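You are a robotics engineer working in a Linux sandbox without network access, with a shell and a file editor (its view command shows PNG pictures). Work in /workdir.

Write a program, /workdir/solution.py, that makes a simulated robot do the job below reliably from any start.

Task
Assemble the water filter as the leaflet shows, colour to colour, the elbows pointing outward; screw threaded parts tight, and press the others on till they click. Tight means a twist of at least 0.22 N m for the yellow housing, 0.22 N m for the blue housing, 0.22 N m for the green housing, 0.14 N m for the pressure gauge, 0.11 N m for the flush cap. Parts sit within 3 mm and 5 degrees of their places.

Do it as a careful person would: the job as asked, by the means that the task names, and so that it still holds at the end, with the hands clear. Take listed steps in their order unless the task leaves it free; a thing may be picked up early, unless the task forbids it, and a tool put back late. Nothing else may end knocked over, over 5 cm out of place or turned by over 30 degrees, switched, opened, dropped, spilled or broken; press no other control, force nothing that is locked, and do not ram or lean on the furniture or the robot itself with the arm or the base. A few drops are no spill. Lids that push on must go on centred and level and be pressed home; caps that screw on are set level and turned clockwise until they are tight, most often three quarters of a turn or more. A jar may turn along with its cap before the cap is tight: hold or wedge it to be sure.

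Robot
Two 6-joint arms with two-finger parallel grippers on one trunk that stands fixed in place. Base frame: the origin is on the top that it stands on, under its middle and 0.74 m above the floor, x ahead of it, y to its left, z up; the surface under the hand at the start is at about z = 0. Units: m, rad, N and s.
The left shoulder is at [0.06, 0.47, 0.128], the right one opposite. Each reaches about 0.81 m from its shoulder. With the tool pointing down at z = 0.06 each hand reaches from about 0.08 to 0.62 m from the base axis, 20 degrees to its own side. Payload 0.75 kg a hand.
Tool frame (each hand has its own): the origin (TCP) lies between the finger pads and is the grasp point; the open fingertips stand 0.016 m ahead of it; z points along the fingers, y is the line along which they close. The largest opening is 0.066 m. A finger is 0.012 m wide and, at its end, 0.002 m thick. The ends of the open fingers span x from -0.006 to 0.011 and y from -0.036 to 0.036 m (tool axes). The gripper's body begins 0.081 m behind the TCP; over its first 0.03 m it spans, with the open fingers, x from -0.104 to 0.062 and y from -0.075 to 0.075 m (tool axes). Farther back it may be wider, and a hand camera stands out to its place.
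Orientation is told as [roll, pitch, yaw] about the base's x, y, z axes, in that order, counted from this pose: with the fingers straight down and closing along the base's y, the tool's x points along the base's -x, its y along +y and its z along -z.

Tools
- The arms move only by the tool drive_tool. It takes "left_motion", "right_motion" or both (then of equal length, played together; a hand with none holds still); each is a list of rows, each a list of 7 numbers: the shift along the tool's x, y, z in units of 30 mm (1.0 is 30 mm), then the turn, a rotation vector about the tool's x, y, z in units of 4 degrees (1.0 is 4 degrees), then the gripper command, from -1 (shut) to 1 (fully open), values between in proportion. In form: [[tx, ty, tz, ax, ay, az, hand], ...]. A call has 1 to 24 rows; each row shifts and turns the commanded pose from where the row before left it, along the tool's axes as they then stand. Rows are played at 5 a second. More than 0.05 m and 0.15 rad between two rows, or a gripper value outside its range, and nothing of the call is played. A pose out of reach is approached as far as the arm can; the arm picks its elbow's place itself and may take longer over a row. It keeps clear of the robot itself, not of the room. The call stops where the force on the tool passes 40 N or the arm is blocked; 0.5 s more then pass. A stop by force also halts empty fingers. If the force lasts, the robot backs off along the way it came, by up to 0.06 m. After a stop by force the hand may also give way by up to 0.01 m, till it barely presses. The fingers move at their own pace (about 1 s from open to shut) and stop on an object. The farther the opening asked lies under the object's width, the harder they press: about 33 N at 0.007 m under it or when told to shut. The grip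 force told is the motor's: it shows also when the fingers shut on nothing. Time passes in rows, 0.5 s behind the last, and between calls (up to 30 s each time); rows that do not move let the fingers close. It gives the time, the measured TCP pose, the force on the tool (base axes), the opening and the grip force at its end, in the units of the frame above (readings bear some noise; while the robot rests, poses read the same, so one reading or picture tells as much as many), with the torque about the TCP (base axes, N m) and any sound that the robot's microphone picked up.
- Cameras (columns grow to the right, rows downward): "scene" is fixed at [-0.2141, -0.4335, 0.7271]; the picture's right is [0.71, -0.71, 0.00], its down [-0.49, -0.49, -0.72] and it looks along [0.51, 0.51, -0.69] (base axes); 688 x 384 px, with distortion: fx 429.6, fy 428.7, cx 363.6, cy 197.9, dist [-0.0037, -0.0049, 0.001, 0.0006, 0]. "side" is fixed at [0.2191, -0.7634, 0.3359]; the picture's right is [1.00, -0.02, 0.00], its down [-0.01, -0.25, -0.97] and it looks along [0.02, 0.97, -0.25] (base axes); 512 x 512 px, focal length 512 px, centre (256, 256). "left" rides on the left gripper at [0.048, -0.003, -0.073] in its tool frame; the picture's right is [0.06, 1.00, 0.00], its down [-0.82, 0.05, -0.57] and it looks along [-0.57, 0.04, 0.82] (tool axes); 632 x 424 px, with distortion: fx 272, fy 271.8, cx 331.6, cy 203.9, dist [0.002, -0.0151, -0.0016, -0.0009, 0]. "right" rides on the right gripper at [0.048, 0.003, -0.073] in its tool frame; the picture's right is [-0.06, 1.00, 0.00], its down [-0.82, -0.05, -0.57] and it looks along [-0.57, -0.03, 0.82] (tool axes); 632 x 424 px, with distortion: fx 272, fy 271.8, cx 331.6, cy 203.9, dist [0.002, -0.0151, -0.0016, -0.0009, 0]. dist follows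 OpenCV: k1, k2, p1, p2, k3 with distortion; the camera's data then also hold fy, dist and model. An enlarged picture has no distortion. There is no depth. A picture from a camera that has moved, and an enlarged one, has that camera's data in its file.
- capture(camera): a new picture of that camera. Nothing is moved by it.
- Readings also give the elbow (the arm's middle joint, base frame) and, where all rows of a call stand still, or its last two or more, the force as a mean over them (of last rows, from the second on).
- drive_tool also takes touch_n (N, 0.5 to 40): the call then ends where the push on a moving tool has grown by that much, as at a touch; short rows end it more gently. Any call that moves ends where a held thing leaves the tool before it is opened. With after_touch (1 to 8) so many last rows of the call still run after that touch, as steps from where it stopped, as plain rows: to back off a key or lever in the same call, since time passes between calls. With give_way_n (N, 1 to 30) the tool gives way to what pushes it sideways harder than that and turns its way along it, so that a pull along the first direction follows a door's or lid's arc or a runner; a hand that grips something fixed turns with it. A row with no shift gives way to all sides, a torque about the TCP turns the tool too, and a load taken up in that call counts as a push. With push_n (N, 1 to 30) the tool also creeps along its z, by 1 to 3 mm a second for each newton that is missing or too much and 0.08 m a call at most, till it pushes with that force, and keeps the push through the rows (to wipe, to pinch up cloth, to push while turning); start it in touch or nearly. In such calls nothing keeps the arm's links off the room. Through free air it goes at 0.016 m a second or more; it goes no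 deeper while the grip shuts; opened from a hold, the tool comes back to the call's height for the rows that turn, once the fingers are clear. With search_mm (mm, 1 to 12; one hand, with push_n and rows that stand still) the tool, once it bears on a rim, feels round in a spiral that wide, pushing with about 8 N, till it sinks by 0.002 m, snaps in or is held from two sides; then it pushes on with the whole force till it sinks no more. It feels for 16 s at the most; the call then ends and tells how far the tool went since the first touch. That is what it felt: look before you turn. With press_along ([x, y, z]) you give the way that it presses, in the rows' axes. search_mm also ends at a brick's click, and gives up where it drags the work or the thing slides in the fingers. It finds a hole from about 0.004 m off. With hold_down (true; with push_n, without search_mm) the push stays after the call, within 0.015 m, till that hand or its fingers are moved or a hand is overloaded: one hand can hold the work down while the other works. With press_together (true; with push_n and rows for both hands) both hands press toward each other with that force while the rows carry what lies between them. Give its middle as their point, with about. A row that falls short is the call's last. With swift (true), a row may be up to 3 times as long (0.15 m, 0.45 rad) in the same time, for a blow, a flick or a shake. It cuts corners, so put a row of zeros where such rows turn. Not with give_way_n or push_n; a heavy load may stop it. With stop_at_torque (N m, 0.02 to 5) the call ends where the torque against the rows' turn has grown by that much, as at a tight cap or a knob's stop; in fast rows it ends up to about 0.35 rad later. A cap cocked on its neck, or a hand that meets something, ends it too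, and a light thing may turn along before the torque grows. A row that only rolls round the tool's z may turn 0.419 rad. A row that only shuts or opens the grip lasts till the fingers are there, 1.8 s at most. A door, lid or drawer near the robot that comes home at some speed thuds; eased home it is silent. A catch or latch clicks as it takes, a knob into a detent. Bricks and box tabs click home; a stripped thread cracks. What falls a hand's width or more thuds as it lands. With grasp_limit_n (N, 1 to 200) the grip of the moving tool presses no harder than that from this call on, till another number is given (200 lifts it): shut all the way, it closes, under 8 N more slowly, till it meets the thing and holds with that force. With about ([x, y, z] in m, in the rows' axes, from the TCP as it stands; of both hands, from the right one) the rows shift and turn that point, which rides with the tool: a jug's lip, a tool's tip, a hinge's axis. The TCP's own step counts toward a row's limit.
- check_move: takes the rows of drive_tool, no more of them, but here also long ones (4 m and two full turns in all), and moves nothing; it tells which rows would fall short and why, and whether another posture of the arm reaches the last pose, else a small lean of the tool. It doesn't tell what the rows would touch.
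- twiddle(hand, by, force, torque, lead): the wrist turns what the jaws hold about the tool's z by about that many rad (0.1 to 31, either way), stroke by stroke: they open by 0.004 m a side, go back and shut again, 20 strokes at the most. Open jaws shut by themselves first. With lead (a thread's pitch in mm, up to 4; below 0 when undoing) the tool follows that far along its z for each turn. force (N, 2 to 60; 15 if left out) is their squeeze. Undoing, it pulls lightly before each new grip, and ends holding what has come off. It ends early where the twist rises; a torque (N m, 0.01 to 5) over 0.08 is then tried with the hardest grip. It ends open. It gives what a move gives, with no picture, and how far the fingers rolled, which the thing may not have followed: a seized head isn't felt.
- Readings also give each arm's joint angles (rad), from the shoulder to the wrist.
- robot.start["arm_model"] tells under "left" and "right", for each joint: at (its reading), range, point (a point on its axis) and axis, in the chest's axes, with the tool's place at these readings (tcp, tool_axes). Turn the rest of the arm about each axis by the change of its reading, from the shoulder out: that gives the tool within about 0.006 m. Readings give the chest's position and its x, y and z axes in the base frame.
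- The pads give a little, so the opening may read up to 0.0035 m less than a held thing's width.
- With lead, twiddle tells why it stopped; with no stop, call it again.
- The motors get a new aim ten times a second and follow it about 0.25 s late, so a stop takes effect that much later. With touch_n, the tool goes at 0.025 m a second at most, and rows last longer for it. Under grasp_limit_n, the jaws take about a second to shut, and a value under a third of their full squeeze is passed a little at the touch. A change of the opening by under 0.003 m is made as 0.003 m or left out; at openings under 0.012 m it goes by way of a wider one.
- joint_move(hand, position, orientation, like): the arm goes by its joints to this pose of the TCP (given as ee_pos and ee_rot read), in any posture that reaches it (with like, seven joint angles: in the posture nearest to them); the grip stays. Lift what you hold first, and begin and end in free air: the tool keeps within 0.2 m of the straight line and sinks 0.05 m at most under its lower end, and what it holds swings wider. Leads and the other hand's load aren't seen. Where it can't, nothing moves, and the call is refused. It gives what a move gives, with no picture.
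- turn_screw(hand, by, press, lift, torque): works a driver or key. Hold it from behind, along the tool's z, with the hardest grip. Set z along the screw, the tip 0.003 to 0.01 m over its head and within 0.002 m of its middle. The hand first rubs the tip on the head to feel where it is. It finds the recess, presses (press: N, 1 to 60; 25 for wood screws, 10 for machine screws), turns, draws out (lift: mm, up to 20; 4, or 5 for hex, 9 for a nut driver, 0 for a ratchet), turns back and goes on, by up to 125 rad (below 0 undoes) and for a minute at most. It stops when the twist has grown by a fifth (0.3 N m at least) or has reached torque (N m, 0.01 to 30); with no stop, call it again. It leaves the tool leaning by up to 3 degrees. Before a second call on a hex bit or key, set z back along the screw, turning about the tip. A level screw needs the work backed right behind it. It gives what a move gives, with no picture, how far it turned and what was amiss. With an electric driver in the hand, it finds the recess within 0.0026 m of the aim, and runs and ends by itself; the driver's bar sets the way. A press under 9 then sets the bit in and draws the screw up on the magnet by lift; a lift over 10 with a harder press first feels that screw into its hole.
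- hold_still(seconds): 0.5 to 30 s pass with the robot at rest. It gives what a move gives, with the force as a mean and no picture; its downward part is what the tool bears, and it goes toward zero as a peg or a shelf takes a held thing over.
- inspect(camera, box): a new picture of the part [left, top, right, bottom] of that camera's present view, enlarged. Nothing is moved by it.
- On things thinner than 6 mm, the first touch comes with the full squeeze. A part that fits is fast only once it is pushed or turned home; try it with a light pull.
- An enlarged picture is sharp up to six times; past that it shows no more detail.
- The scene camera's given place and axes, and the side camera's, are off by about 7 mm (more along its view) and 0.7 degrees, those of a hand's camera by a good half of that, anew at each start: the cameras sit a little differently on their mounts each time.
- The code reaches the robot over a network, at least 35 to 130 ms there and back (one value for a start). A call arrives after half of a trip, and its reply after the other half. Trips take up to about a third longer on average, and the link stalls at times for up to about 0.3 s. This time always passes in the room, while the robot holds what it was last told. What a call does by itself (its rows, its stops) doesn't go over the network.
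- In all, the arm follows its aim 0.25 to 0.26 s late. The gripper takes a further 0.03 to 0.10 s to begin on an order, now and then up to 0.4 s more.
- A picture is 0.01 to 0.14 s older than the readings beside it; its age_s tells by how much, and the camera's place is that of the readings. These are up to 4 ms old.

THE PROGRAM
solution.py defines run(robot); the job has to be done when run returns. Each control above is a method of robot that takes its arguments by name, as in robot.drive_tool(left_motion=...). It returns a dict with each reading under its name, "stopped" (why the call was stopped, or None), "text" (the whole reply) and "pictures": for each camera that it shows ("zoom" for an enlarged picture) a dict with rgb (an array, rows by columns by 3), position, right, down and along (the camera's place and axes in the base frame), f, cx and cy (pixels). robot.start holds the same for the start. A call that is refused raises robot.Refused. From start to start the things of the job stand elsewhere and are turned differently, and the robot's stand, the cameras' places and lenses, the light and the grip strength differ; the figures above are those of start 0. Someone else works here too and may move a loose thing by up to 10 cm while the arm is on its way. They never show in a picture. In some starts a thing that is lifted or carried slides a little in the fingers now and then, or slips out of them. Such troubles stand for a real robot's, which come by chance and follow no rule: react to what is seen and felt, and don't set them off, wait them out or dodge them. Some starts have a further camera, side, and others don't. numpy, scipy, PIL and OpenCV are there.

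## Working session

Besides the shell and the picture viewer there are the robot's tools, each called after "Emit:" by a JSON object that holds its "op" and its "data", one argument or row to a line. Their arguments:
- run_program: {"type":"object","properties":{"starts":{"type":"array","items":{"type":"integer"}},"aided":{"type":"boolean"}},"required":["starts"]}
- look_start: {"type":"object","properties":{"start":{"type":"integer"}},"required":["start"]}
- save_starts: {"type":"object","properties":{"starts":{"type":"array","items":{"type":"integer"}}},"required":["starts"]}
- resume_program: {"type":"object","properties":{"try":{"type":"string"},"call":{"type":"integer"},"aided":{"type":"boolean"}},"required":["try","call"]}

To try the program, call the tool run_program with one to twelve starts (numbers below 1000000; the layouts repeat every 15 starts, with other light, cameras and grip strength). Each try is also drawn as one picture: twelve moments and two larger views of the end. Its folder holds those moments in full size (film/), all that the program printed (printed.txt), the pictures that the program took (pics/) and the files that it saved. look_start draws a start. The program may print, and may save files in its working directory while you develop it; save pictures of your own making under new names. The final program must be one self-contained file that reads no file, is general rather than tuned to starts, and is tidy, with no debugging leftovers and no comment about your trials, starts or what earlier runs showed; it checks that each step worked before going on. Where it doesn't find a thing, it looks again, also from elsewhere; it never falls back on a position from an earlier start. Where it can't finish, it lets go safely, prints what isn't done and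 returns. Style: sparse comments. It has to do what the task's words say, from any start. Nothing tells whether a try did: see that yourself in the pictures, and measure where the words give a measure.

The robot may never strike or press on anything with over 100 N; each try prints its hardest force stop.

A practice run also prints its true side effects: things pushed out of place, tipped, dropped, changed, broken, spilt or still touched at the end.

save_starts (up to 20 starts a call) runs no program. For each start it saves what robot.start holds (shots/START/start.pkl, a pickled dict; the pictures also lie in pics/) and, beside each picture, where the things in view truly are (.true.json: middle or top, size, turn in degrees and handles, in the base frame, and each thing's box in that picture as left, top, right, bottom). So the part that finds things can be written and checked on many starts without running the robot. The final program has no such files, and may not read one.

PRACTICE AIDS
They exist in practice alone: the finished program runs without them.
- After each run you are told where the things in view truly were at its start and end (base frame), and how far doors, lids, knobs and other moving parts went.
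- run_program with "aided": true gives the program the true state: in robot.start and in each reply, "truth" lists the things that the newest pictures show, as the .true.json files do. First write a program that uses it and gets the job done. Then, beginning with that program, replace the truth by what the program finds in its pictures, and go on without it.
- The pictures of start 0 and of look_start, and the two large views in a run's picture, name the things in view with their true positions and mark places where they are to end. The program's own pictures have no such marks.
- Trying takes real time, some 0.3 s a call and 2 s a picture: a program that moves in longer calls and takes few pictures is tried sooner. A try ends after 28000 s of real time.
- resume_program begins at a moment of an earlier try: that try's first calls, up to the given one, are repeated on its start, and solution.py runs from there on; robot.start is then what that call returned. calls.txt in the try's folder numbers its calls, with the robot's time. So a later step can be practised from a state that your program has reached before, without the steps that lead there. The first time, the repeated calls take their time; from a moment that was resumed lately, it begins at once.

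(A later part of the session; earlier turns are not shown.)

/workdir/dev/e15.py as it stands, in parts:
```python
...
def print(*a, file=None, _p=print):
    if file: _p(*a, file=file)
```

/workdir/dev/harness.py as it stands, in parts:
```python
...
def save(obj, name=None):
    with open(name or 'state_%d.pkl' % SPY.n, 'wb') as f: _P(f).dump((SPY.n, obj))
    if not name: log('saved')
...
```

Emit:
{"op": "run_program", "data": {
  "starts": [112,113,114,115,116,117,118,119,120,121,122,123]
}}

```text
start 112: the program ran to its end; ended at 1578 s after 988 calls; force stops 0; side effects: none; picture: runs/096_start112/film.png
truly, at the start (base frame, m): seal ring middle [0.442, 0.184, 0.029], turned -85.0 degrees; seal ring middle [0.449, 0.096, 0.029], turned -85.0 degrees; seal ring middle [0.456, 0.009, 0.029], turned -85.0 degrees; yellow cartridge middle [0.384, 0.266, 0.05], turned -100.0 degrees; yellow housing middle [0.409, -0.278, 0.063], turned -113.0 degrees; vent cap middle [0.161, -0.107, 0.009], turned -109.0 degrees; blue cartridge middle [0.501, 0.378, 0.05], turned -117.0 degrees; blue housing middle [0.483, -0.098, 0.063], turned -79.0 degrees; vent cap middle [0.179, -0.238, 0.009], turned -94.0 degrees; green cartridge middle [0.456, 0.267, 0.05], turned -74.0 degrees; green housing middle [0.35, -0.172, 0.063], turned -111.0 degrees; vent cap middle [0.304, -0.31, 0.009], turned -127.0 degrees; orange elbow middle [0.32, 0.277, 0.019], turned 165.0 degrees; teal elbow middle [0.324, 0.355, 0.019], turned -9.0 degrees; tap grip middle [0.218, 0.266, 0.015], turned 10.0 degrees; pressure gauge middle [0.106, 0.29, 0.016], turned -117.0 degrees
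truly, at the end (base frame, m): seal ring middle [0.312, 0.132, 0.038], turned -146.0 degrees; seal ring middle [0.312, -0.051, 0.038], turned -139.0 degrees; seal ring middle [0.312, 0.041, 0.038], turned -159.0 degrees; yellow cartridge middle [0.312, 0.132, 0.086], turned -142.0 degrees; yellow housing middle [0.312, 0.132, 0.103], turned 131.0 degrees; vent cap middle [0.312, 0.132, 0.165], turned -79.0 degrees; blue cartridge middle [0.312, 0.04, 0.086], turned -160.0 degrees; blue housing middle [0.312, 0.04, 0.103], turned 116.0 degrees; vent cap middle [0.312, 0.04, 0.165], turned -93.0 degrees; green cartridge middle [0.312, -0.052, 0.086], turned -131.0 degrees; green housing middle [0.312, -0.052, 0.103], turned 52.0 degrees; vent cap middle [0.312, -0.052, 0.165], turned -95.0 degrees; orange elbow middle [0.24, 0.17, 0.055], turned -89.0 degrees; teal elbow middle [0.24, -0.09, 0.055], turned -89.0 degrees; tap grip middle [0.24, 0.102, 0.051], turned 91.0 degrees; pressure gauge middle [0.24, 0.04, 0.052], turned -30.0 degrees
The filter is assembled.

start 113: the program ran to its end; ended at 1539 s after 934 calls; force stops 0; side effects: none; picture: runs/096_start113/film.png
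truly, at the start (base frame, m): seal ring middle [0.422, 0.083, 0.029], turned -94.0 degrees; seal ring middle [0.415, -0.005, 0.029], turned -94.0 degrees; seal ring middle [0.409, -0.092, 0.029], turned -94.0 degrees; yellow cartridge middle [0.39, 0.348, 0.05], turned -54.0 degrees; yellow housing middle [0.449, -0.277, 0.063], turned -111.0 degrees; vent cap middle [0.196, -0.196, 0.009], turned -91.0 degrees; blue cartridge middle [0.435, 0.418, 0.05], turned -114.0 degrees; blue housing middle [0.409, -0.193, 0.063], turned -79.0 degrees; vent cap middle [0.191, -0.155, 0.009], turned -111.0 degrees; green cartridge middle [0.444, 0.162, 0.05], turned -84.0 degrees; green housing middle [0.321, -0.217, 0.063], turned -85.0 degrees; vent cap middle [0.244, -0.198, 0.009], turned -75.0 degrees; orange elbow middle [0.324, 0.252, 0.019], turned -177.0 degrees; teal elbow middle [0.458, 0.253, 0.019], turned -23.0 degrees; tap grip middle [0.138, 0.156, 0.015], turned 24.0 degrees; pressure gauge middle [0.15, 0.347, 0.016], turned -99.0 degrees
truly, at the end (base frame, m): seal ring middle [0.311, 0.132, 0.038], turned -147.0 degrees; seal ring middle [0.313, 0.041, 0.038], turned -157.0 degrees; seal ring middle [0.312, -0.051, 0.038], turned -37.0 degrees; yellow cartridge middle [0.312, 0.133, 0.086], turned -70.0 degrees; yellow housing middle [0.312, 0.133, 0.103], turned 105.0 degrees; vent cap middle [0.312, -0.051, 0.165], turned -92.0 degrees; blue cartridge middle [0.312, 0.041, 0.087], turned -174.0 degrees; blue housing middle [0.312, 0.041, 0.103], turned 130.0 degrees; vent cap middle [0.312, 0.133, 0.165], turned -54.0 degrees; green cartridge middle [0.312, -0.051, 0.086], turned -148.0 degrees; green housing middle [0.312, -0.051, 0.103], turned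 77.0 degrees; vent cap middle [0.312, 0.041, 0.165], turned -46.0 degrees; orange elbow middle [0.24, 0.171, 0.055], turned -89.0 degrees; teal elbow middle [0.24, -0.089, 0.055], turned -92.0 degrees; tap grip middle [0.24, 0.103, 0.051], turned 89.0 degrees; pressure gauge middle [0.24, 0.041, 0.052], turned -157.0 degrees
The filter is assembled.

start 114: the program ran to its end; ended at 1961 s after 1336 calls; force stops 0; side effects: none; picture: runs/096_start114/film.png
truly, at the start (base frame, m): seal ring middle [0.469, 0.162, 0.029], turned -97.0 degrees; seal ring middle [0.459, 0.074, 0.029], turned -97.0 degrees; seal ring middle [0.449, -0.013, 0.029], turned -97.0 degrees; yellow cartridge middle [0.433, 0.334, 0.05], turned -84.0 degrees; yellow housing middle [0.41, -0.27, 0.063], turned -71.0 degrees; vent cap middle [0.137, -0.116, 0.009], turned -97.0 degrees; blue cartridge middle [0.523, 0.296, 0.05], turned -95.0 degrees; blue housing middle [0.423, -0.12, 0.063], turned -73.0 degrees; vent cap middle [0.262, -0.245, 0.009], turned -114.0 degrees; green cartridge middle [0.402, 0.262, 0.05], turned -98.0 degrees; green housing middle [0.324, -0.21, 0.063], turned -106.0 degrees; vent cap middle [0.212, -0.286, 0.009], turned -60.0 degrees; orange elbow middle [0.331, 0.255, 0.019], turned -173.0 degrees; teal elbow middle [0.354, 0.352, 0.019], turned -14.0 degrees; tap grip middle [0.136, 0.164, 0.015], turned -12.0 degrees; pressure gauge middle [0.177, 0.255, 0.016], turned -67.0 degrees
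truly, at the end (base frame, m): seal ring middle [0.313, -0.051, 0.038], turned -139.0 degrees; seal ring middle [0.312, 0.133, 0.038], turned -140.0 degrees; seal ring middle [0.311, 0.04, 0.038], turned -155.0 degrees; yellow cartridge middle [0.312, 0.133, 0.087], turned -114.0 degrees; yellow housing middle [0.312, 0.133, 0.103], turned 146.0 degrees; vent cap middle [0.312, 0.133, 0.165], turned -81.0 degrees; blue cartridge middle [0.312, 0.041, 0.086], turned -140.0 degrees; blue housing middle [0.312, 0.041, 0.103], turned 121.0 degrees; vent cap middle [0.312, 0.041, 0.165], turned -98.0 degrees; green cartridge middle [0.312, -0.051, 0.086], turned -156.0 degrees; green housing middle [0.312, -0.051, 0.103], turned 57.0 degrees; vent cap middle [0.312, -0.051, 0.165], turned -44.0 degrees; orange elbow middle [0.24, 0.171, 0.055], turned -88.0 degrees; teal elbow middle [0.24, -0.089, 0.055], turned -91.0 degrees; tap grip middle [0.24, 0.103, 0.051], turned 91.0 degrees; pressure gauge middle [0.24, 0.041, 0.052], turned -153.0 degrees
pressure gauge: it is not where it was
The filter is assembled.

start 115: the program ran to its end; ended at 1819 s after 1143 calls; force stops 0; side effects: none; picture: runs/096_start115/film.png
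truly, at the start (base frame, m): seal ring middle [0.433, 0.15, 0.029], turned -97.0 degrees; seal ring middle [0.422, 0.063, 0.029], turned -97.0 degrees; seal ring middle [0.412, -0.025, 0.029], turned -97.0 degrees; yellow cartridge middle [0.464, 0.27, 0.05], turned -82.0 degrees; yellow housing middle [0.452, -0.29, 0.063], turned -73.0 degrees; vent cap middle [0.131, -0.096, 0.009], turned -127.0 degrees; blue cartridge middle [0.412, 0.405, 0.05], turned -122.0 degrees; blue housing middle [0.411, -0.2, 0.063], turned -108.0 degrees; vent cap middle [0.287, -0.232, 0.009], turned -113.0 degrees; green cartridge middle [0.387, 0.237, 0.05], turned -90.0 degrees; green housing middle [0.306, -0.173, 0.063], turned -83.0 degrees; vent cap middle [0.128, -0.303, 0.009], turned -87.0 degrees; orange elbow middle [0.32, 0.239, 0.019], turned -176.0 degrees; teal elbow middle [0.318, 0.344, 0.019], turned -19.0 degrees; tap grip middle [0.158, 0.273, 0.015], turned -27.0 degrees; pressure gauge middle [0.232, 0.326, 0.016], turned -91.0 degrees
truly, at the end (base frame, m): seal ring middle [0.312, 0.132, 0.038], turned -145.0 degrees; seal ring middle [0.313, 0.041, 0.038], turned -156.0 degrees; seal ring middle [0.312, -0.052, 0.038], turned -27.0 degrees; yellow cartridge middle [0.312, 0.132, 0.086], turned -111.0 degrees; yellow housing middle [0.312, 0.132, 0.103], turned 149.0 degrees; vent cap middle [0.312, 0.132, 0.165], turned -97.0 degrees; blue cartridge middle [0.312, 0.04, 0.086], turned -165.0 degrees; blue housing middle [0.312, 0.04, 0.103], turned 101.0 degrees; vent cap middle [0.312, 0.04, 0.165], turned -97.0 degrees; green cartridge middle [0.312, -0.052, 0.086], turned -150.0 degrees; green housing middle [0.312, -0.052, 0.103], turned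 52.0 degrees; vent cap middle [0.312, -0.052, 0.165], turned -87.0 degrees; orange elbow middle [0.24, 0.17, 0.055], turned -89.0 degrees; teal elbow middle [0.24, -0.09, 0.055], turned -90.0 degrees; tap grip middle [0.24, 0.102, 0.051], turned 91.0 degrees; pressure gauge middle [0.24, 0.04, 0.052], turned -11.0 degrees
green housing: the hand was stopped
The filter is assembled.

start 116: the program ran to its end; ended at 1623 s after 999 calls; force stops 0; side effects: none; picture: runs/096_start116/film.png
truly, at the start (base frame, m): seal ring middle [0.417, 0.123, 0.029], turned -76.0 degrees; seal ring middle [0.438, 0.037, 0.029], turned -76.0 degrees; seal ring middle [0.459, -0.048, 0.029], turned -76.0 degrees; yellow cartridge middle [0.504, 0.203, 0.05], turned -103.0 degrees; yellow housing middle [0.51, -0.256, 0.063], turned -69.0 degrees; vent cap middle [0.297, -0.182, 0.009], turned -77.0 degrees; blue cartridge middle [0.48, 0.348, 0.05], turned -106.0 degrees; blue housing middle [0.463, -0.146, 0.063], turned -63.0 degrees; vent cap middle [0.289, -0.236, 0.009], turned -114.0 degrees; green cartridge middle [0.444, 0.224, 0.05], turned -72.0 degrees; green housing middle [0.37, -0.222, 0.063], turned -118.0 degrees; vent cap middle [0.204, -0.166, 0.009], turned -70.0 degrees; orange elbow middle [0.357, 0.248, 0.019], turned -151.0 degrees; teal elbow middle [0.376, 0.367, 0.019], turned 9.0 degrees; tap grip middle [0.218, 0.286, 0.015], turned -31.0 degrees; pressure gauge middle [0.111, 0.269, 0.016], turned -75.0 degrees
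truly, at the end (base frame, m): seal ring middle [0.312, 0.133, 0.038], turned -140.0 degrees; seal ring middle [0.311, 0.041, 0.038], turned -157.0 degrees; seal ring middle [0.311, -0.051, 0.038], turned -29.0 degrees; yellow cartridge middle [0.311, 0.133, 0.086], turned -133.0 degrees; yellow housing middle [0.311, 0.133, 0.103], turned 160.0 degrees; vent cap middle [0.311, 0.133, 0.165], turned -18.0 degrees; blue cartridge middle [0.311, 0.041, 0.086], turned -151.0 degrees; blue housing middle [0.311, 0.041, 0.103], turned 156.0 degrees; vent cap middle [0.312, -0.051, 0.165], turned -99.0 degrees; green cartridge middle [0.312, -0.051, 0.086], turned -147.0 degrees; green housing middle [0.312, -0.051, 0.103], turned 60.0 degrees; vent cap middle [0.311, 0.041, 0.165], turned -69.0 degrees; orange elbow middle [0.239, 0.171, 0.055], turned -90.0 degrees; teal elbow middle [0.24, -0.089, 0.055], turned -91.0 degrees; tap grip middle [0.239, 0.103, 0.051], turned 90.0 degrees; pressure gauge middle [0.239, 0.041, 0.052], turned 42.0 degrees
The filter is assembled.

start 117: the program ran to its end; ended at 1693 s after 1041 calls; force stops 0; side effects: none; picture: runs/096_start117/film.png
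truly, at the start (base frame, m): seal ring middle [0.407, 0.108, 0.029], turned -84.0 degrees; seal ring middle [0.416, 0.02, 0.029], turned -84.0 degrees; seal ring middle [0.425, -0.068, 0.029], turned -84.0 degrees; yellow cartridge middle [0.387, 0.294, 0.05], turned -90.0 degrees; yellow housing middle [0.501, -0.281, 0.063], turned -108.0 degrees; vent cap middle [0.113, -0.05, 0.009], turned -96.0 degrees; blue cartridge middle [0.45, 0.347, 0.05], turned -78.0 degrees; blue housing middle [0.409, -0.157, 0.063], turned -79.0 degrees; vent cap middle [0.199, -0.168, 0.009], turned -110.0 degrees; green cartridge middle [0.442, 0.234, 0.05], turned -120.0 degrees; green housing middle [0.31, -0.216, 0.063], turned -112.0 degrees; vent cap middle [0.148, -0.158, 0.009], turned -81.0 degrees; orange elbow middle [0.264, 0.307, 0.019], turned -178.0 degrees; teal elbow middle [0.301, 0.383, 0.019], turned -7.0 degrees; tap grip middle [0.32, 0.244, 0.015], turned 16.0 degrees; pressure gauge middle [0.141, 0.196, 0.016], turned -112.0 degrees
truly, at the end (base frame, m): seal ring middle [0.312, 0.132, 0.038], turned -141.0 degrees; seal ring middle [0.312, 0.041, 0.038], turned -156.0 degrees; seal ring middle [0.311, -0.051, 0.038], turned -40.0 degrees; yellow cartridge middle [0.312, 0.133, 0.086], turned -88.0 degrees; yellow housing middle [0.312, 0.133, 0.103], turned 108.0 degrees; vent cap middle [0.312, 0.133, 0.165], turned -65.0 degrees; blue cartridge middle [0.311, 0.041, 0.086], turned -137.0 degrees; blue housing middle [0.311, 0.041, 0.103], turned 111.0 degrees; vent cap middle [0.311, 0.041, 0.165], turned -129.0 degrees; green cartridge middle [0.311, -0.051, 0.086], turned -179.0 degrees; green housing middle [0.311, -0.051, 0.103], turned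 47.0 degrees; vent cap middle [0.311, -0.051, 0.165], turned -95.0 degrees; orange elbow middle [0.24, 0.171, 0.055], turned -89.0 degrees; teal elbow middle [0.239, -0.089, 0.055], turned -91.0 degrees; tap grip middle [0.24, 0.103, 0.051], turned 90.0 degrees; pressure gauge middle [0.239, 0.041, 0.052], turned 6.0 degrees
The filter is assembled.

start 118: the program ran to its end; ended at 1670 s after 968 calls; force stops 0; side effects: none; picture: runs/096_start118/film.png
truly, at the start (base frame, m): seal ring middle [0.421, 0.099, 0.029], turned -82.0 degrees; seal ring middle [0.434, 0.012, 0.029], turned -82.0 degrees; seal ring middle [0.446, -0.075, 0.029], turned -82.0 degrees; yellow cartridge middle [0.333, 0.393, 0.05], turned -97.0 degrees; yellow housing middle [0.548, -0.145, 0.063], turned -52.0 degrees; vent cap middle [0.138, -0.09, 0.009], turned -77.0 degrees; blue cartridge middle [0.261, 0.336, 0.05], turned -122.0 degrees; blue housing middle [0.42, -0.178, 0.063], turned -98.0 degrees; vent cap middle [0.146, -0.15, 0.009], turned -59.0 degrees; green cartridge middle [0.401, 0.24, 0.05], turned -76.0 degrees; green housing middle [0.332, -0.225, 0.063], turned -98.0 degrees; orange elbow middle [0.415, 0.172, 0.019], turned -161.0 degrees; teal elbow middle [0.398, 0.335, 0.019], turned 6.0 degrees; tap grip middle [0.161, 0.165, 0.015], turned 12.0 degrees; pressure gauge middle [0.124, 0.26, 0.016], turned -73.0 degrees; flush cap middle [0.285, 0.278, 0.011], turned -86.0 degrees
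truly, at the end (base frame, m): seal ring middle [0.313, 0.132, 0.038], turned -140.0 degrees; seal ring middle [0.313, 0.04, 0.038], turned -155.0 degrees; seal ring middle [0.312, -0.051, 0.038], turned -39.0 degrees; yellow cartridge middle [0.312, 0.132, 0.086], turned -160.0 degrees; yellow housing middle [0.312, 0.132, 0.103], turned -165.0 degrees; vent cap middle [0.312, 0.132, 0.165], turned -47.0 degrees; blue cartridge middle [0.312, 0.04, 0.086], turned -152.0 degrees; blue housing middle [0.312, 0.04, 0.103], turned 126.0 degrees; vent cap middle [0.312, -0.052, 0.165], turned -75.0 degrees; green cartridge middle [0.312, -0.052, 0.086], turned -135.0 degrees; green housing middle [0.312, -0.052, 0.103], turned 65.0 degrees; vent cap middle [0.312, 0.04, 0.165], turned -86.0 degrees; orange elbow middle [0.24, 0.17, 0.055], turned -89.0 degrees; teal elbow middle [0.239, -0.09, 0.055], turned -92.0 degrees; tap grip middle [0.24, 0.102, 0.051], turned 91.0 degrees; pressure gauge middle [0.24, 0.04, 0.052], turned 43.0 degrees
The filter is assembled.

start 119: the program ran to its end; ended at 1835 s after 1133 calls; force stops 0; side effects: none; picture: runs/096_start119/film.png
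truly, at the start (base frame, m): seal ring middle [0.419, 0.086, 0.029], turned -90.0 degrees; seal ring middle [0.42, -0.002, 0.029], turned -90.0 degrees; seal ring middle [0.42, -0.09, 0.029], turned -90.0 degrees; yellow cartridge middle [0.377, 0.339, 0.05], turned -108.0 degrees; yellow housing middle [0.512, -0.228, 0.063], turned -119.0 degrees; vent cap middle [0.141, -0.097, 0.009], turned -60.0 degrees; blue cartridge middle [0.425, 0.394, 0.05], turned -87.0 degrees; blue housing middle [0.424, -0.222, 0.063], turned -87.0 degrees; vent cap middle [0.195, -0.162, 0.009], turned -107.0 degrees; green cartridge middle [0.385, 0.244, 0.05], turned -113.0 degrees; green housing middle [0.338, -0.213, 0.063], turned -110.0 degrees; vent cap middle [0.139, -0.183, 0.009], turned -110.0 degrees; orange elbow middle [0.295, 0.265, 0.019], turned 170.0 degrees; teal elbow middle [0.447, 0.26, 0.019], turned -8.0 degrees; tap grip middle [0.125, 0.131, 0.015], turned -15.0 degrees; pressure gauge middle [0.219, 0.32, 0.016], turned -112.0 degrees
truly, at the end (base frame, m): seal ring middle [0.313, 0.132, 0.038], turned -140.0 degrees; seal ring middle [0.312, 0.041, 0.038], turned -26.0 degrees; seal ring middle [0.312, -0.051, 0.038], turned -34.0 degrees; yellow cartridge middle [0.312, 0.132, 0.087], turned -124.0 degrees; yellow housing middle [0.312, 0.132, 0.103], turned 126.0 degrees; vent cap middle [0.312, 0.132, 0.165], turned -36.0 degrees; blue cartridge middle [0.312, 0.04, 0.086], turned -134.0 degrees; blue housing middle [0.312, 0.04, 0.103], turned 61.0 degrees; vent cap middle [0.312, 0.04, 0.165], turned -107.0 degrees; green cartridge middle [0.312, -0.052, 0.087], turned 158.0 degrees; green housing middle [0.312, -0.052, 0.103], turned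 53.0 degrees; vent cap middle [0.312, -0.052, 0.165], turned -127.0 degrees; orange elbow middle [0.24, 0.171, 0.055], turned -90.0 degrees; teal elbow middle [0.239, -0.089, 0.055], turned -92.0 degrees; tap grip middle [0.24, 0.103, 0.051], turned 89.0 degrees; pressure gauge middle [0.24, 0.041, 0.052], turned -25.0 degrees
orange elbow: it is not where it was
The filter is assembled.

start 120: the program ran to its end; ended at 1554 s after 1040 calls; force stops 0; side effects: none; picture: runs/096_start120/film.png
truly, at the start (base frame, m): seal ring middle [0.322, 0.096, 0.029], turned -92.0 degrees; seal ring middle [0.318, 0.008, 0.029], turned -92.0 degrees; seal ring middle [0.315, -0.08, 0.029], turned -92.0 degrees; yellow cartridge middle [0.307, 0.317, 0.05], turned -81.0 degrees; yellow housing middle [0.441, -0.24, 0.063], turned -72.0 degrees; vent cap middle [0.102, -0.147, 0.009], turned -88.0 degrees; blue cartridge middle [0.285, 0.393, 0.05], turned -59.0 degrees; blue housing middle [0.333, -0.197, 0.063], turned -58.0 degrees; vent cap middle [0.169, -0.155, 0.009], turned -122.0 degrees; green cartridge middle [0.348, 0.255, 0.05], turned -99.0 degrees; green housing middle [0.239, -0.239, 0.063], turned -88.0 degrees; vent cap middle [0.109, -0.245, 0.009], turned -108.0 degrees; orange elbow middle [0.29, 0.249, 0.019], turned -155.0 degrees; teal elbow middle [0.128, 0.314, 0.019], turned 6.0 degrees; tap grip middle [0.189, 0.277, 0.015], turned -37.0 degrees; pressure gauge middle [0.04, 0.329, 0.016], turned -70.0 degrees
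truly, at the end (base frame, m): seal ring middle [0.213, 0.132, 0.038], turned -156.0 degrees; seal ring middle [0.212, 0.04, 0.038], turned -170.0 degrees; seal ring middle [0.212, -0.052, 0.038], turned -21.0 degrees; yellow cartridge middle [0.212, 0.132, 0.086], turned -94.0 degrees; yellow housing middle [0.212, 0.132, 0.103], turned -25.0 degrees; vent cap middle [0.212, 0.04, 0.165], turned -104.0 degrees; blue cartridge middle [0.212, 0.04, 0.086], turned -120.0 degrees; blue housing middle [0.212, 0.04, 0.103], turned 119.0 degrees; vent cap middle [0.212, 0.132, 0.165], turned -137.0 degrees; green cartridge middle [0.212, -0.052, 0.086], turned -130.0 degrees; green housing middle [0.212, -0.052, 0.103], turned 65.0 degrees; vent cap middle [0.212, -0.052, 0.165], turned -110.0 degrees; orange elbow middle [0.14, 0.17, 0.055], turned -89.0 degrees; teal elbow middle [0.14, -0.09, 0.055], turned -91.0 degrees; tap grip middle [0.14, 0.102, 0.051], turned 92.0 degrees; pressure gauge middle [0.14, 0.04, 0.052], turned 139.0 degrees
The filter is assembled.

start 121: the program ran to its end; ended at 1625 s after 1001 calls; force stops 0; side effects: none; picture: runs/096_start121/film.png
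truly, at the start (base frame, m): seal ring middle [0.421, 0.106, 0.029], turned -91.0 degrees; seal ring middle [0.42, 0.018, 0.029], turned -91.0 degrees; seal ring middle [0.418, -0.07, 0.029], turned -91.0 degrees; yellow cartridge middle [0.438, 0.328, 0.05], turned -97.0 degrees; yellow housing middle [0.426, -0.273, 0.063], turned -107.0 degrees; vent cap middle [0.155, -0.08, 0.009], turned -75.0 degrees; blue cartridge middle [0.344, 0.391, 0.05], turned -95.0 degrees; blue housing middle [0.437, -0.164, 0.063], turned -84.0 degrees; vent cap middle [0.148, -0.19, 0.009], turned -118.0 degrees; green cartridge middle [0.448, 0.265, 0.05], turned -92.0 degrees; green housing middle [0.318, -0.204, 0.063], turned -99.0 degrees; vent cap middle [0.189, -0.236, 0.009], turned -116.0 degrees; orange elbow middle [0.354, 0.271, 0.019], turned 154.0 degrees; teal elbow middle [0.318, 0.33, 0.019], turned -18.0 degrees; tap grip middle [0.153, 0.207, 0.015], turned -31.0 degrees; pressure gauge middle [0.202, 0.346, 0.016], turned -88.0 degrees
truly, at the end (base frame, m): seal ring middle [0.312, 0.133, 0.038], turned -140.0 degrees; seal ring middle [0.312, 0.041, 0.038], turned -154.0 degrees; seal ring middle [0.312, -0.051, 0.038], turned -33.0 degrees; yellow cartridge middle [0.312, 0.133, 0.086], turned -80.0 degrees; yellow housing middle [0.312, 0.133, 0.103], turned 133.0 degrees; vent cap middle [0.312, 0.133, 0.165], turned -59.0 degrees; blue cartridge middle [0.312, 0.041, 0.086], turned -139.0 degrees; blue housing middle [0.312, 0.041, 0.103], turned 144.0 degrees; vent cap middle [0.312, 0.041, 0.165], turned -134.0 degrees; green cartridge middle [0.313, -0.051, 0.086], turned -165.0 degrees; green housing middle [0.313, -0.051, 0.103], turned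 64.0 degrees; vent cap middle [0.313, -0.051, 0.165], turned -115.0 degrees; orange elbow middle [0.24, 0.171, 0.055], turned -89.0 degrees; teal elbow middle [0.241, -0.089, 0.055], turned -90.0 degrees; tap grip middle [0.24, 0.103, 0.051], turned 89.0 degrees; pressure gauge middle [0.24, 0.041, 0.052], turned 30.0 degrees
The filter is assembled.

start 122: the program ran to its end; ended at 1735 s after 1062 calls; force stops 0; side effects: none; picture: runs/096_start122/film.png
truly, at the start (base frame, m): seal ring middle [0.428, 0.116, 0.029], turned -91.0 degrees; seal ring middle [0.426, 0.028, 0.029], turned -91.0 degrees; seal ring middle [0.425, -0.06, 0.029], turned -91.0 degrees; yellow cartridge middle [0.397, 0.316, 0.05], turned -78.0 degrees; yellow housing middle [0.453, -0.302, 0.063], turned -56.0 degrees; vent cap middle [0.216, -0.155, 0.009], turned -74.0 degrees; blue cartridge middle [0.488, 0.315, 0.05], turned -90.0 degrees; blue housing middle [0.408, -0.178, 0.063], turned -106.0 degrees; vent cap middle [0.164, -0.188, 0.009], turned -54.0 degrees; green cartridge middle [0.471, 0.259, 0.05], turned -76.0 degrees; green housing middle [0.31, -0.196, 0.063], turned -79.0 degrees; vent cap middle [0.295, -0.311, 0.009], turned -70.0 degrees; orange elbow middle [0.406, 0.228, 0.019], turned 157.0 degrees; teal elbow middle [0.312, 0.316, 0.019], turned 3.0 degrees; tap grip middle [0.228, 0.239, 0.015], turned -12.0 degrees; pressure gauge middle [0.146, 0.249, 0.016], turned -79.0 degrees
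truly, at the end (base frame, m): seal ring middle [0.312, 0.132, 0.038], turned -139.0 degrees; seal ring middle [0.312, 0.041, 0.038], turned -156.0 degrees; seal ring middle [0.312, -0.052, 0.038], turned -32.0 degrees; yellow cartridge middle [0.312, 0.132, 0.086], turned -108.0 degrees; yellow housing middle [0.312, 0.132, 0.103], turned -172.0 degrees; vent cap middle [0.312, 0.132, 0.165], turned -45.0 degrees; blue cartridge middle [0.312, 0.04, 0.086], turned -45.0 degrees; blue housing middle [0.312, 0.04, 0.103], turned 119.0 degrees; vent cap middle [0.312, 0.04, 0.165], turned -67.0 degrees; green cartridge middle [0.312, -0.052, 0.086], turned -136.0 degrees; green housing middle [0.312, -0.052, 0.103], turned 84.0 degrees; vent cap middle [0.312, -0.052, 0.165], turned -56.0 degrees; orange elbow middle [0.24, 0.171, 0.055], turned -89.0 degrees; teal elbow middle [0.24, -0.089, 0.055], turned -92.0 degrees; tap grip middle [0.24, 0.103, 0.051], turned 91.0 degrees; pressure gauge middle [0.24, 0.041, 0.052], turned 37.0 degrees
The filter is assembled.

start 123: the program ran to its end; ended at 1613 s after 953 calls; force stops 0; side effects: none; picture: runs/096_start123/film.png
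truly, at the start (base frame, m): seal ring middle [0.407, 0.071, 0.029], turned -89.0 degrees; seal ring middle [0.409, -0.017, 0.029], turned -89.0 degrees; seal ring middle [0.41, -0.105, 0.029], turned -89.0 degrees; yellow cartridge middle [0.378, 0.265, 0.05], turned -91.0 degrees; yellow housing middle [0.448, -0.307, 0.063], turned -109.0 degrees; vent cap middle [0.196, -0.171, 0.009], turned -98.0 degrees; blue cartridge middle [0.511, 0.38, 0.05], turned -69.0 degrees; blue housing middle [0.409, -0.188, 0.063], turned -98.0 degrees; vent cap middle [0.153, -0.207, 0.009], turned -81.0 degrees; green cartridge middle [0.411, 0.198, 0.05], turned -87.0 degrees; green housing middle [0.309, -0.214, 0.063], turned -106.0 degrees; vent cap middle [0.15, -0.283, 0.009], turned -118.0 degrees; orange elbow middle [0.418, 0.143, 0.019], turned 178.0 degrees; teal elbow middle [0.313, 0.256, 0.019], turned -33.0 degrees; tap grip middle [0.227, 0.265, 0.015], turned 19.0 degrees; pressure gauge middle [0.158, 0.226, 0.016], turned -91.0 degrees
truly, at the end (base frame, m): seal ring middle [0.313, 0.132, 0.038], turned -142.0 degrees; seal ring middle [0.312, 0.039, 0.038], turned -28.0 degrees; seal ring middle [0.311, -0.052, 0.038], turned -40.0 degrees; yellow cartridge middle [0.312, 0.132, 0.086], turned -104.0 degrees; yellow housing middle [0.312, 0.132, 0.103], turned 122.0 degrees; vent cap middle [0.312, 0.132, 0.165], turned -72.0 degrees; blue cartridge middle [0.312, 0.04, 0.086], turned -113.0 degrees; blue housing middle [0.312, 0.04, 0.103], turned 106.0 degrees; vent cap middle [0.312, 0.04, 0.165], turned -96.0 degrees; green cartridge middle [0.311, -0.052, 0.086], turned -132.0 degrees; green housing middle [0.311, -0.052, 0.103], turned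 58.0 degrees; vent cap middle [0.311, -0.052, 0.165], turned -117.0 degrees; orange elbow middle [0.24, 0.17, 0.055], turned -90.0 degrees; teal elbow middle [0.239, -0.09, 0.055], turned -91.0 degrees; tap grip middle [0.24, 0.102, 0.051], turned 92.0 degrees; pressure gauge middle [0.24, 0.04, 0.052], turned 27.0 degrees
The filter is assembled.
```

```bash
cd /workdir && ls runs/096_start115 runs/096_start115/film | head -40; ls runs/096_start115/pics | wc -l; ls runs/096_start115/pics | tail -4; grep -vE "drive_tool$|capture$|joint_move$|check_move$|inspect$" runs/096_start115/calls.txt | head; python3 - <<'E'
from PIL import Image, ImageDraw
import glob
ims=[]
for n in range(112,124):
    f=sorted(glob.glob(f'runs/096_start{n}/pics/*.png'), key=lambda s:int(s.split('/')[-1].split('_')[0]))[-1]
    im=Image.open(f).convert('RGB').resize((474,318)); ImageDraw.Draw(im).text((4,4),f'{n} '+f.split('/')[-1],fill=(255,0,0)); ims.append(im)
M=Image.new('RGB',(474*4,318*3))
for i,im in enumerate(ims): M.paste(im,(474*(i%4),318*(i//4)))
M.save('/tmp/last096.png')
E
```

```text
runs/096_start115:
calls.txt
film
film.png
pics
printed.txt
solution.py

runs/096_start115/film:
00_0s.png
01_50s.png
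02_100s.png
03_166s.png
04_264s.png
05_413s.png
06_653s.png
07_809s.png
08_1004s.png
09_1239s.png
10_1525s.png
11_1819s.png
404
936_left.json
936_left.png
938_left.json
938_left.png
```

View /tmp/last096.png

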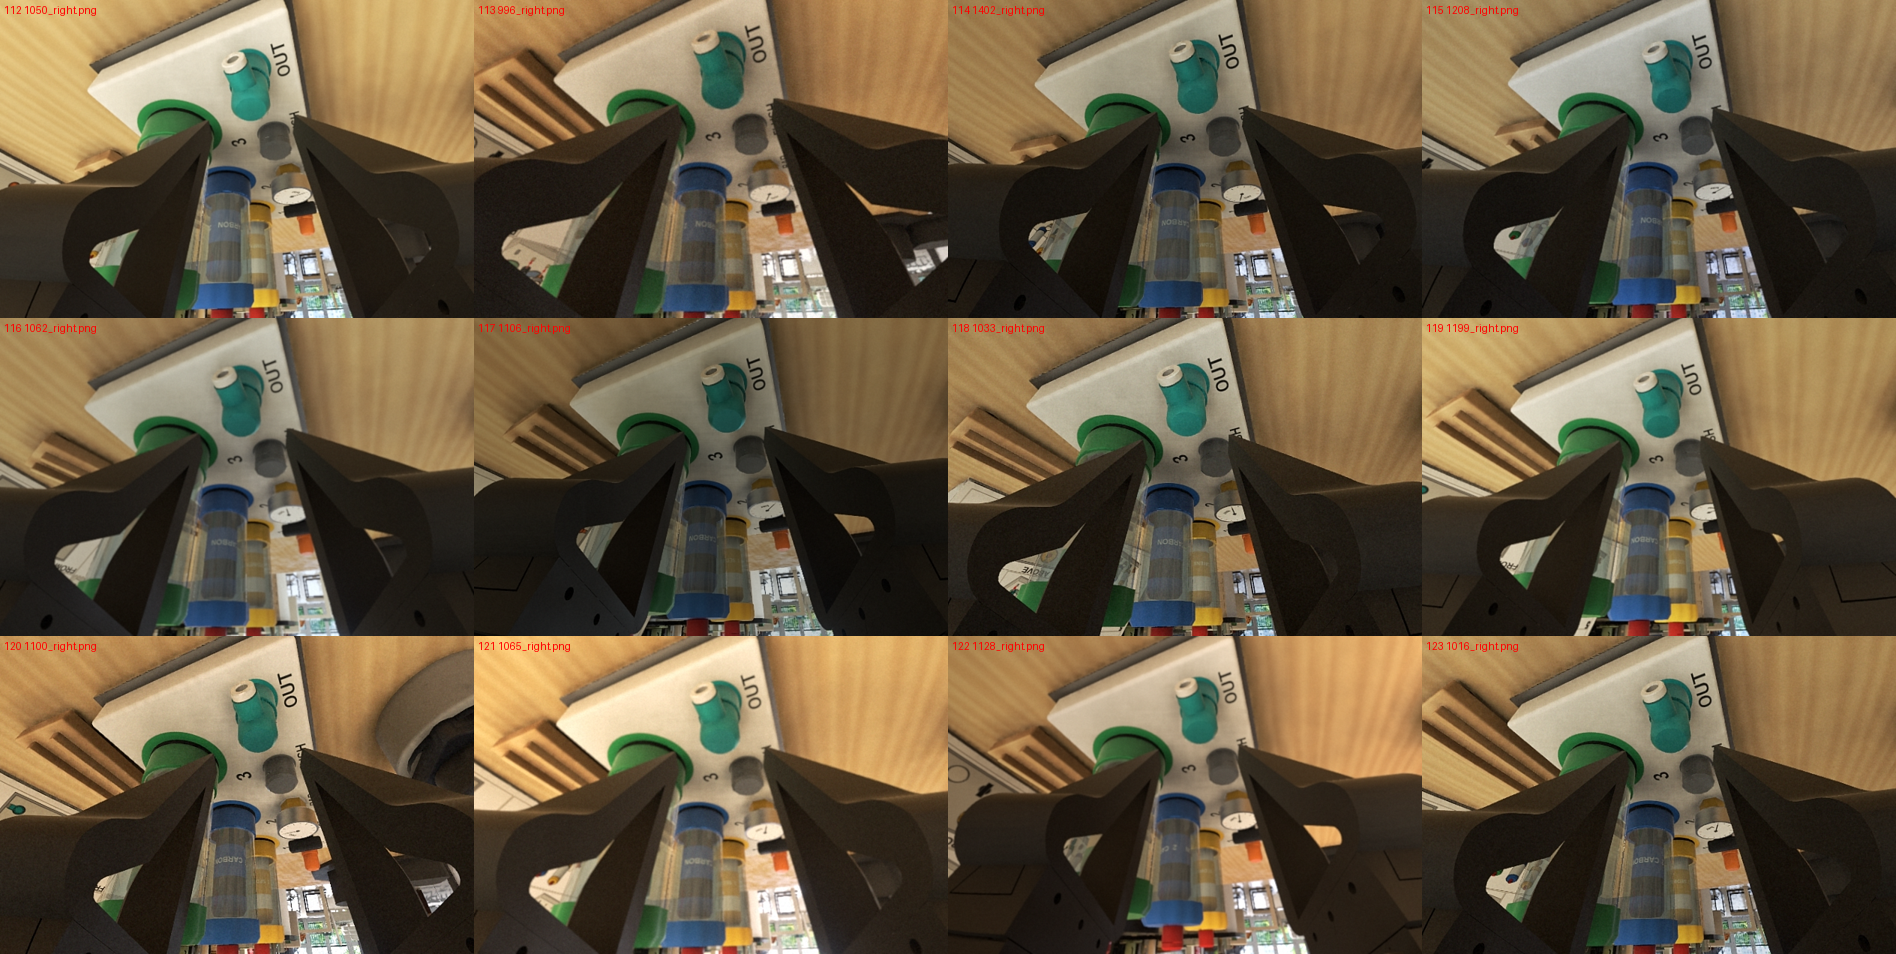

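View /workdir/runs/096_start115/film.png

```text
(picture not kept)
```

```bash
cd /workdir && grep -n -B2 -A1 "joint_move" runs/096_start115/calls.txt | head -40; for n in 114 119; do echo $n; grep "joint_move" runs/096_start$n/calls.txt | head; done
```

```text
1:1 0.8 s joint_move
2:2 1.6 s joint_move
3-3 3.0 s drive_tool
--
292-292 475.1 s drive_tool
293-293 479.4 s drive_tool
294:294 480.3 s joint_move
295-295 481.6 s drive_tool
--
311-311 502.7 s drive_tool
312-312 504.0 s drive_tool
313:313 505.4 s joint_move
314-314 506.7 s drive_tool
--
387-387 673.9 s drive_tool
388-388 678.1 s drive_tool
389:389 678.9 s joint_move
390-390 680.2 s drive_tool
--
406-406 701.0 s drive_tool
407-407 702.1 s drive_tool
408:408 703.0 s joint_move
409-409 704.3 s drive_tool
--
432-432 743.7 s capture
433-433 745.6 s drive_tool
434:434 746.4 s joint_move
435:435 747.2 s joint_move
436-436 748.0 s drive_tool
--
538-538 948.1 s drive_tool
539-539 953.5 s drive_tool
540:540 954.4 s joint_move
541-541 955.2 s drive_tool
--
844-844 1355.0 s drive_tool
845-845 1356.2 s drive_tool
846:846 1357.0 s joint_move
847-847 1358.3 s drive_tool
--
114
1 0.8 s joint_move
2 1.7 s joint_move
556 552.9 s joint_move
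632 713.4 s joint_move
688 842.9 s joint_move
919 1219.8 s joint_move
938 1243.9 s joint_move
119
1 0.8 s joint_move
2 1.6 s joint_move
384 559.0 s joint_move
466 722.5 s joint_move
520 845.3 s joint_move
751 1228.2 s joint_move
883 1474.4 s joint_move
```

```bash
cd /workdir && cat > solution.py <<'E'
def run(robot):
    print(robot.start['stopped']); print(robot.start['text'][:900])
    print(robot.hold_still(seconds=1)['text'][:300])
E
```

```text
(no output)
```

Emit:
{"op": "resume_program", "data": {
  "try": "096_start115",
  "call": 433
}}

```text
start 115: the program ran to its end; ended at 747 s after 1 calls; force stops 0; side effects: none; picture: runs/097_start115/film.png
truly, at the start (base frame, m): seal ring middle [0.433, 0.15, 0.029], turned -97.0 degrees; seal ring middle [0.422, 0.063, 0.029], turned -97.0 degrees; seal ring middle [0.412, -0.025, 0.029], turned -97.0 degrees; yellow cartridge middle [0.464, 0.27, 0.05], turned -82.0 degrees; yellow housing middle [0.452, -0.29, 0.063], turned -73.0 degrees; vent cap middle [0.131, -0.096, 0.009], turned -127.0 degrees; blue cartridge middle [0.412, 0.405, 0.05], turned -122.0 degrees; blue housing middle [0.411, -0.2, 0.063], turned -108.0 degrees; vent cap middle [0.287, -0.232, 0.009], turned -113.0 degrees; green cartridge middle [0.387, 0.237, 0.05], turned -90.0 degrees; green housing middle [0.306, -0.173, 0.063], turned -83.0 degrees; vent cap middle [0.128, -0.303, 0.009], turned -87.0 degrees; orange elbow middle [0.32, 0.239, 0.019], turned -176.0 degrees; teal elbow middle [0.318, 0.344, 0.019], turned -19.0 degrees; tap grip middle [0.158, 0.273, 0.015], turned -27.0 degrees; pressure gauge middle [0.232, 0.326, 0.016], turned -91.0 degrees
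truly, at the end (base frame, m): seal ring middle [0.312, 0.132, 0.038], turned -145.0 degrees; seal ring middle [0.313, 0.041, 0.038], turned -156.0 degrees; seal ring middle [0.313, -0.051, 0.038], turned -26.0 degrees; yellow cartridge middle [0.312, 0.133, 0.086], turned -111.0 degrees; yellow housing middle [0.312, 0.133, 0.103], turned 149.0 degrees; vent cap middle [0.131, -0.096, 0.009], turned -127.0 degrees; blue cartridge middle [0.312, 0.041, 0.086], turned -165.0 degrees; blue housing middle [0.312, 0.041, 0.103], turned 101.0 degrees; vent cap middle [0.287, -0.232, 0.009], turned -113.0 degrees; green cartridge middle [0.312, -0.051, 0.086], turned -150.0 degrees; green housing middle [0.307, -0.175, 0.063], turned -81.0 degrees; vent cap middle [0.128, -0.303, 0.009], turned -87.0 degrees; orange elbow middle [0.32, 0.239, 0.019], turned -176.0 degrees; teal elbow middle [0.318, 0.344, 0.019], turned -19.0 degrees; tap grip middle [0.158, 0.273, 0.015], turned -27.0 degrees; pressure gauge middle [0.232, 0.326, 0.016], turned -91.0 degrees
stopped in row 1 (right hand): the held thing left the tool; the commanded pose is now the measured one
t: 745.6
left_ee_pos: [0.3042, 0.49, 0.2977]
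left_ee_rot: [0.037, -0.002, -0.051]
left_ft_force: [1.8, 1.1, 2.6]
left_torque: [-0.09, 0.06, -0.03]
left_opening: 0.066
left_finger_force: 0.0
left_joint angles: [-0.052, -0.356, 0.0, 1.7, -0.037, 1.792, -0.112]
left_elbow: [0.0112, 0.467, 0.43]
right_ee_pos: [0.3101, -0.1766, 0.1463]
right_ee_rot: [-0.026, 0.014, 0.803]
right_ft_force: [-0.8, 0.0, 1.1]
right_torque: [-0.08, 0.02, -0.04]
right_opening: 0.0
right_finger_force: 23.7
right_joint angles: [0.878, 0.129, 0.0, 1.684, -0.024, 1.344, 0.079]
right_elbow: [0.1219, -0.395, 0.418]
right joints allow a turn about the tool's z of: [2.967, -3.142]
chest position: [0.0001, 0.0002, 0.1279]
chest axes: [[1.0, 0.0, 0.0], [0.0, 1.0, 0.0], [0.0, 0.0, 1.0]]
stopped in row 1 (right hand): the held thing left the tool; the commanded pose is now the measured one
t: 747.2
left_ee_pos: [0.3042, 0.49, 0.2977]
left_ee_rot: [0.037, -0.002, -0.051]
left_ft_force: [1.5, -0.1, 2.2]
left_mean force: [1.3, -0.05, 1.79]
left_torque: [-0.13, 0.06, -0.02]
left_opening: 0.066
left_finger_force: 0.1
left_joint angles: [-0.052, -0.356, 0.0, 1.7, -0.037, 1.792, -0.112]
left
```

```bash
cd /workdir && cp dev/clean_096.py solution.py && md5sum solution.py runs/096_start115/solution.py
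```

```text
91ec9e6f336a0e3bce9fef194fcfce7e  solution.py
91ec9e6f336a0e3bce9fef194fcfce7e  runs/096_start115/solution.py
```

```bash
cd /workdir && md5sum solution.py && grep -nE "\blog\(|dbg|\bsave\(|open\(|truth|pickle|print\(|^import|^from" solution.py; sed -n 1,14p solution.py; tail -9 solution.py
```

```text
91ec9e6f336a0e3bce9fef194fcfce7e  solution.py
2:import cv2
3:import numpy as np
4:from scipy.spatial import ConvexHull
5:from scipy.spatial.transform import Rotation
941:    def footprint(self, boxes, margin=0.0):
1153:        table = np.pad(~survey.footprint([*self.body(), self.deck()], 0.004)[12:-12, 12:-12], 12)
1156:            table &= ~survey.footprint([solid(self.leaflet, (0, -0.215, 0), (0.3, 0.215, 0))], 0.004)
1216:                cells &= ~survey.footprint(part.solids, 0.004)
1227:        free = ~survey.footprint([box for other in others for box in other.solids], 0.002)
1228:        free &= ~survey.footprint(self.body(), 0.003 + shape.radius)
1235:            taken = survey.footprint([box for box in built if box[0].p[2] > floor], 0.6 * shape.radius)
1236:            floors.append((floor, survey.footprint([(frame, half, radius)]) & ~taken))
1240:            floors.append((DECK + 0.012, survey.footprint(self.necks(0.012, 0, DECK))))
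1915:                    print(f'{seat.label}: {trouble}')
1926:                print(f'clearing the hands: {trouble}')
1928:        print('Not done: ' + ', '.join(left) if left else 'The filter is assembled.')
"""Assembles the water filter: seal rings, cartridges, housings, vent caps, gauge and flush cap, tap grip and elbows."""
import cv2
import numpy as np
from scipy.spatial import ConvexHull
from scipy.spatial.transform import Rotation

X, Y, Z = np.eye(3)
DOWN = np.diag([-1.0, 1.0, -1.0])
SIDES = {'left': 1, 'right': -1}
MAX_OPEN = 0.066
TIP = 0.016
PAD = 0.010 * Z


        print('Not done: ' + ', '.join(left) if left else 'The filter is assembled.')


def run(robot):
    job = Job(robot)
    try:
        job.work()
    finally:
        job.finish()
```

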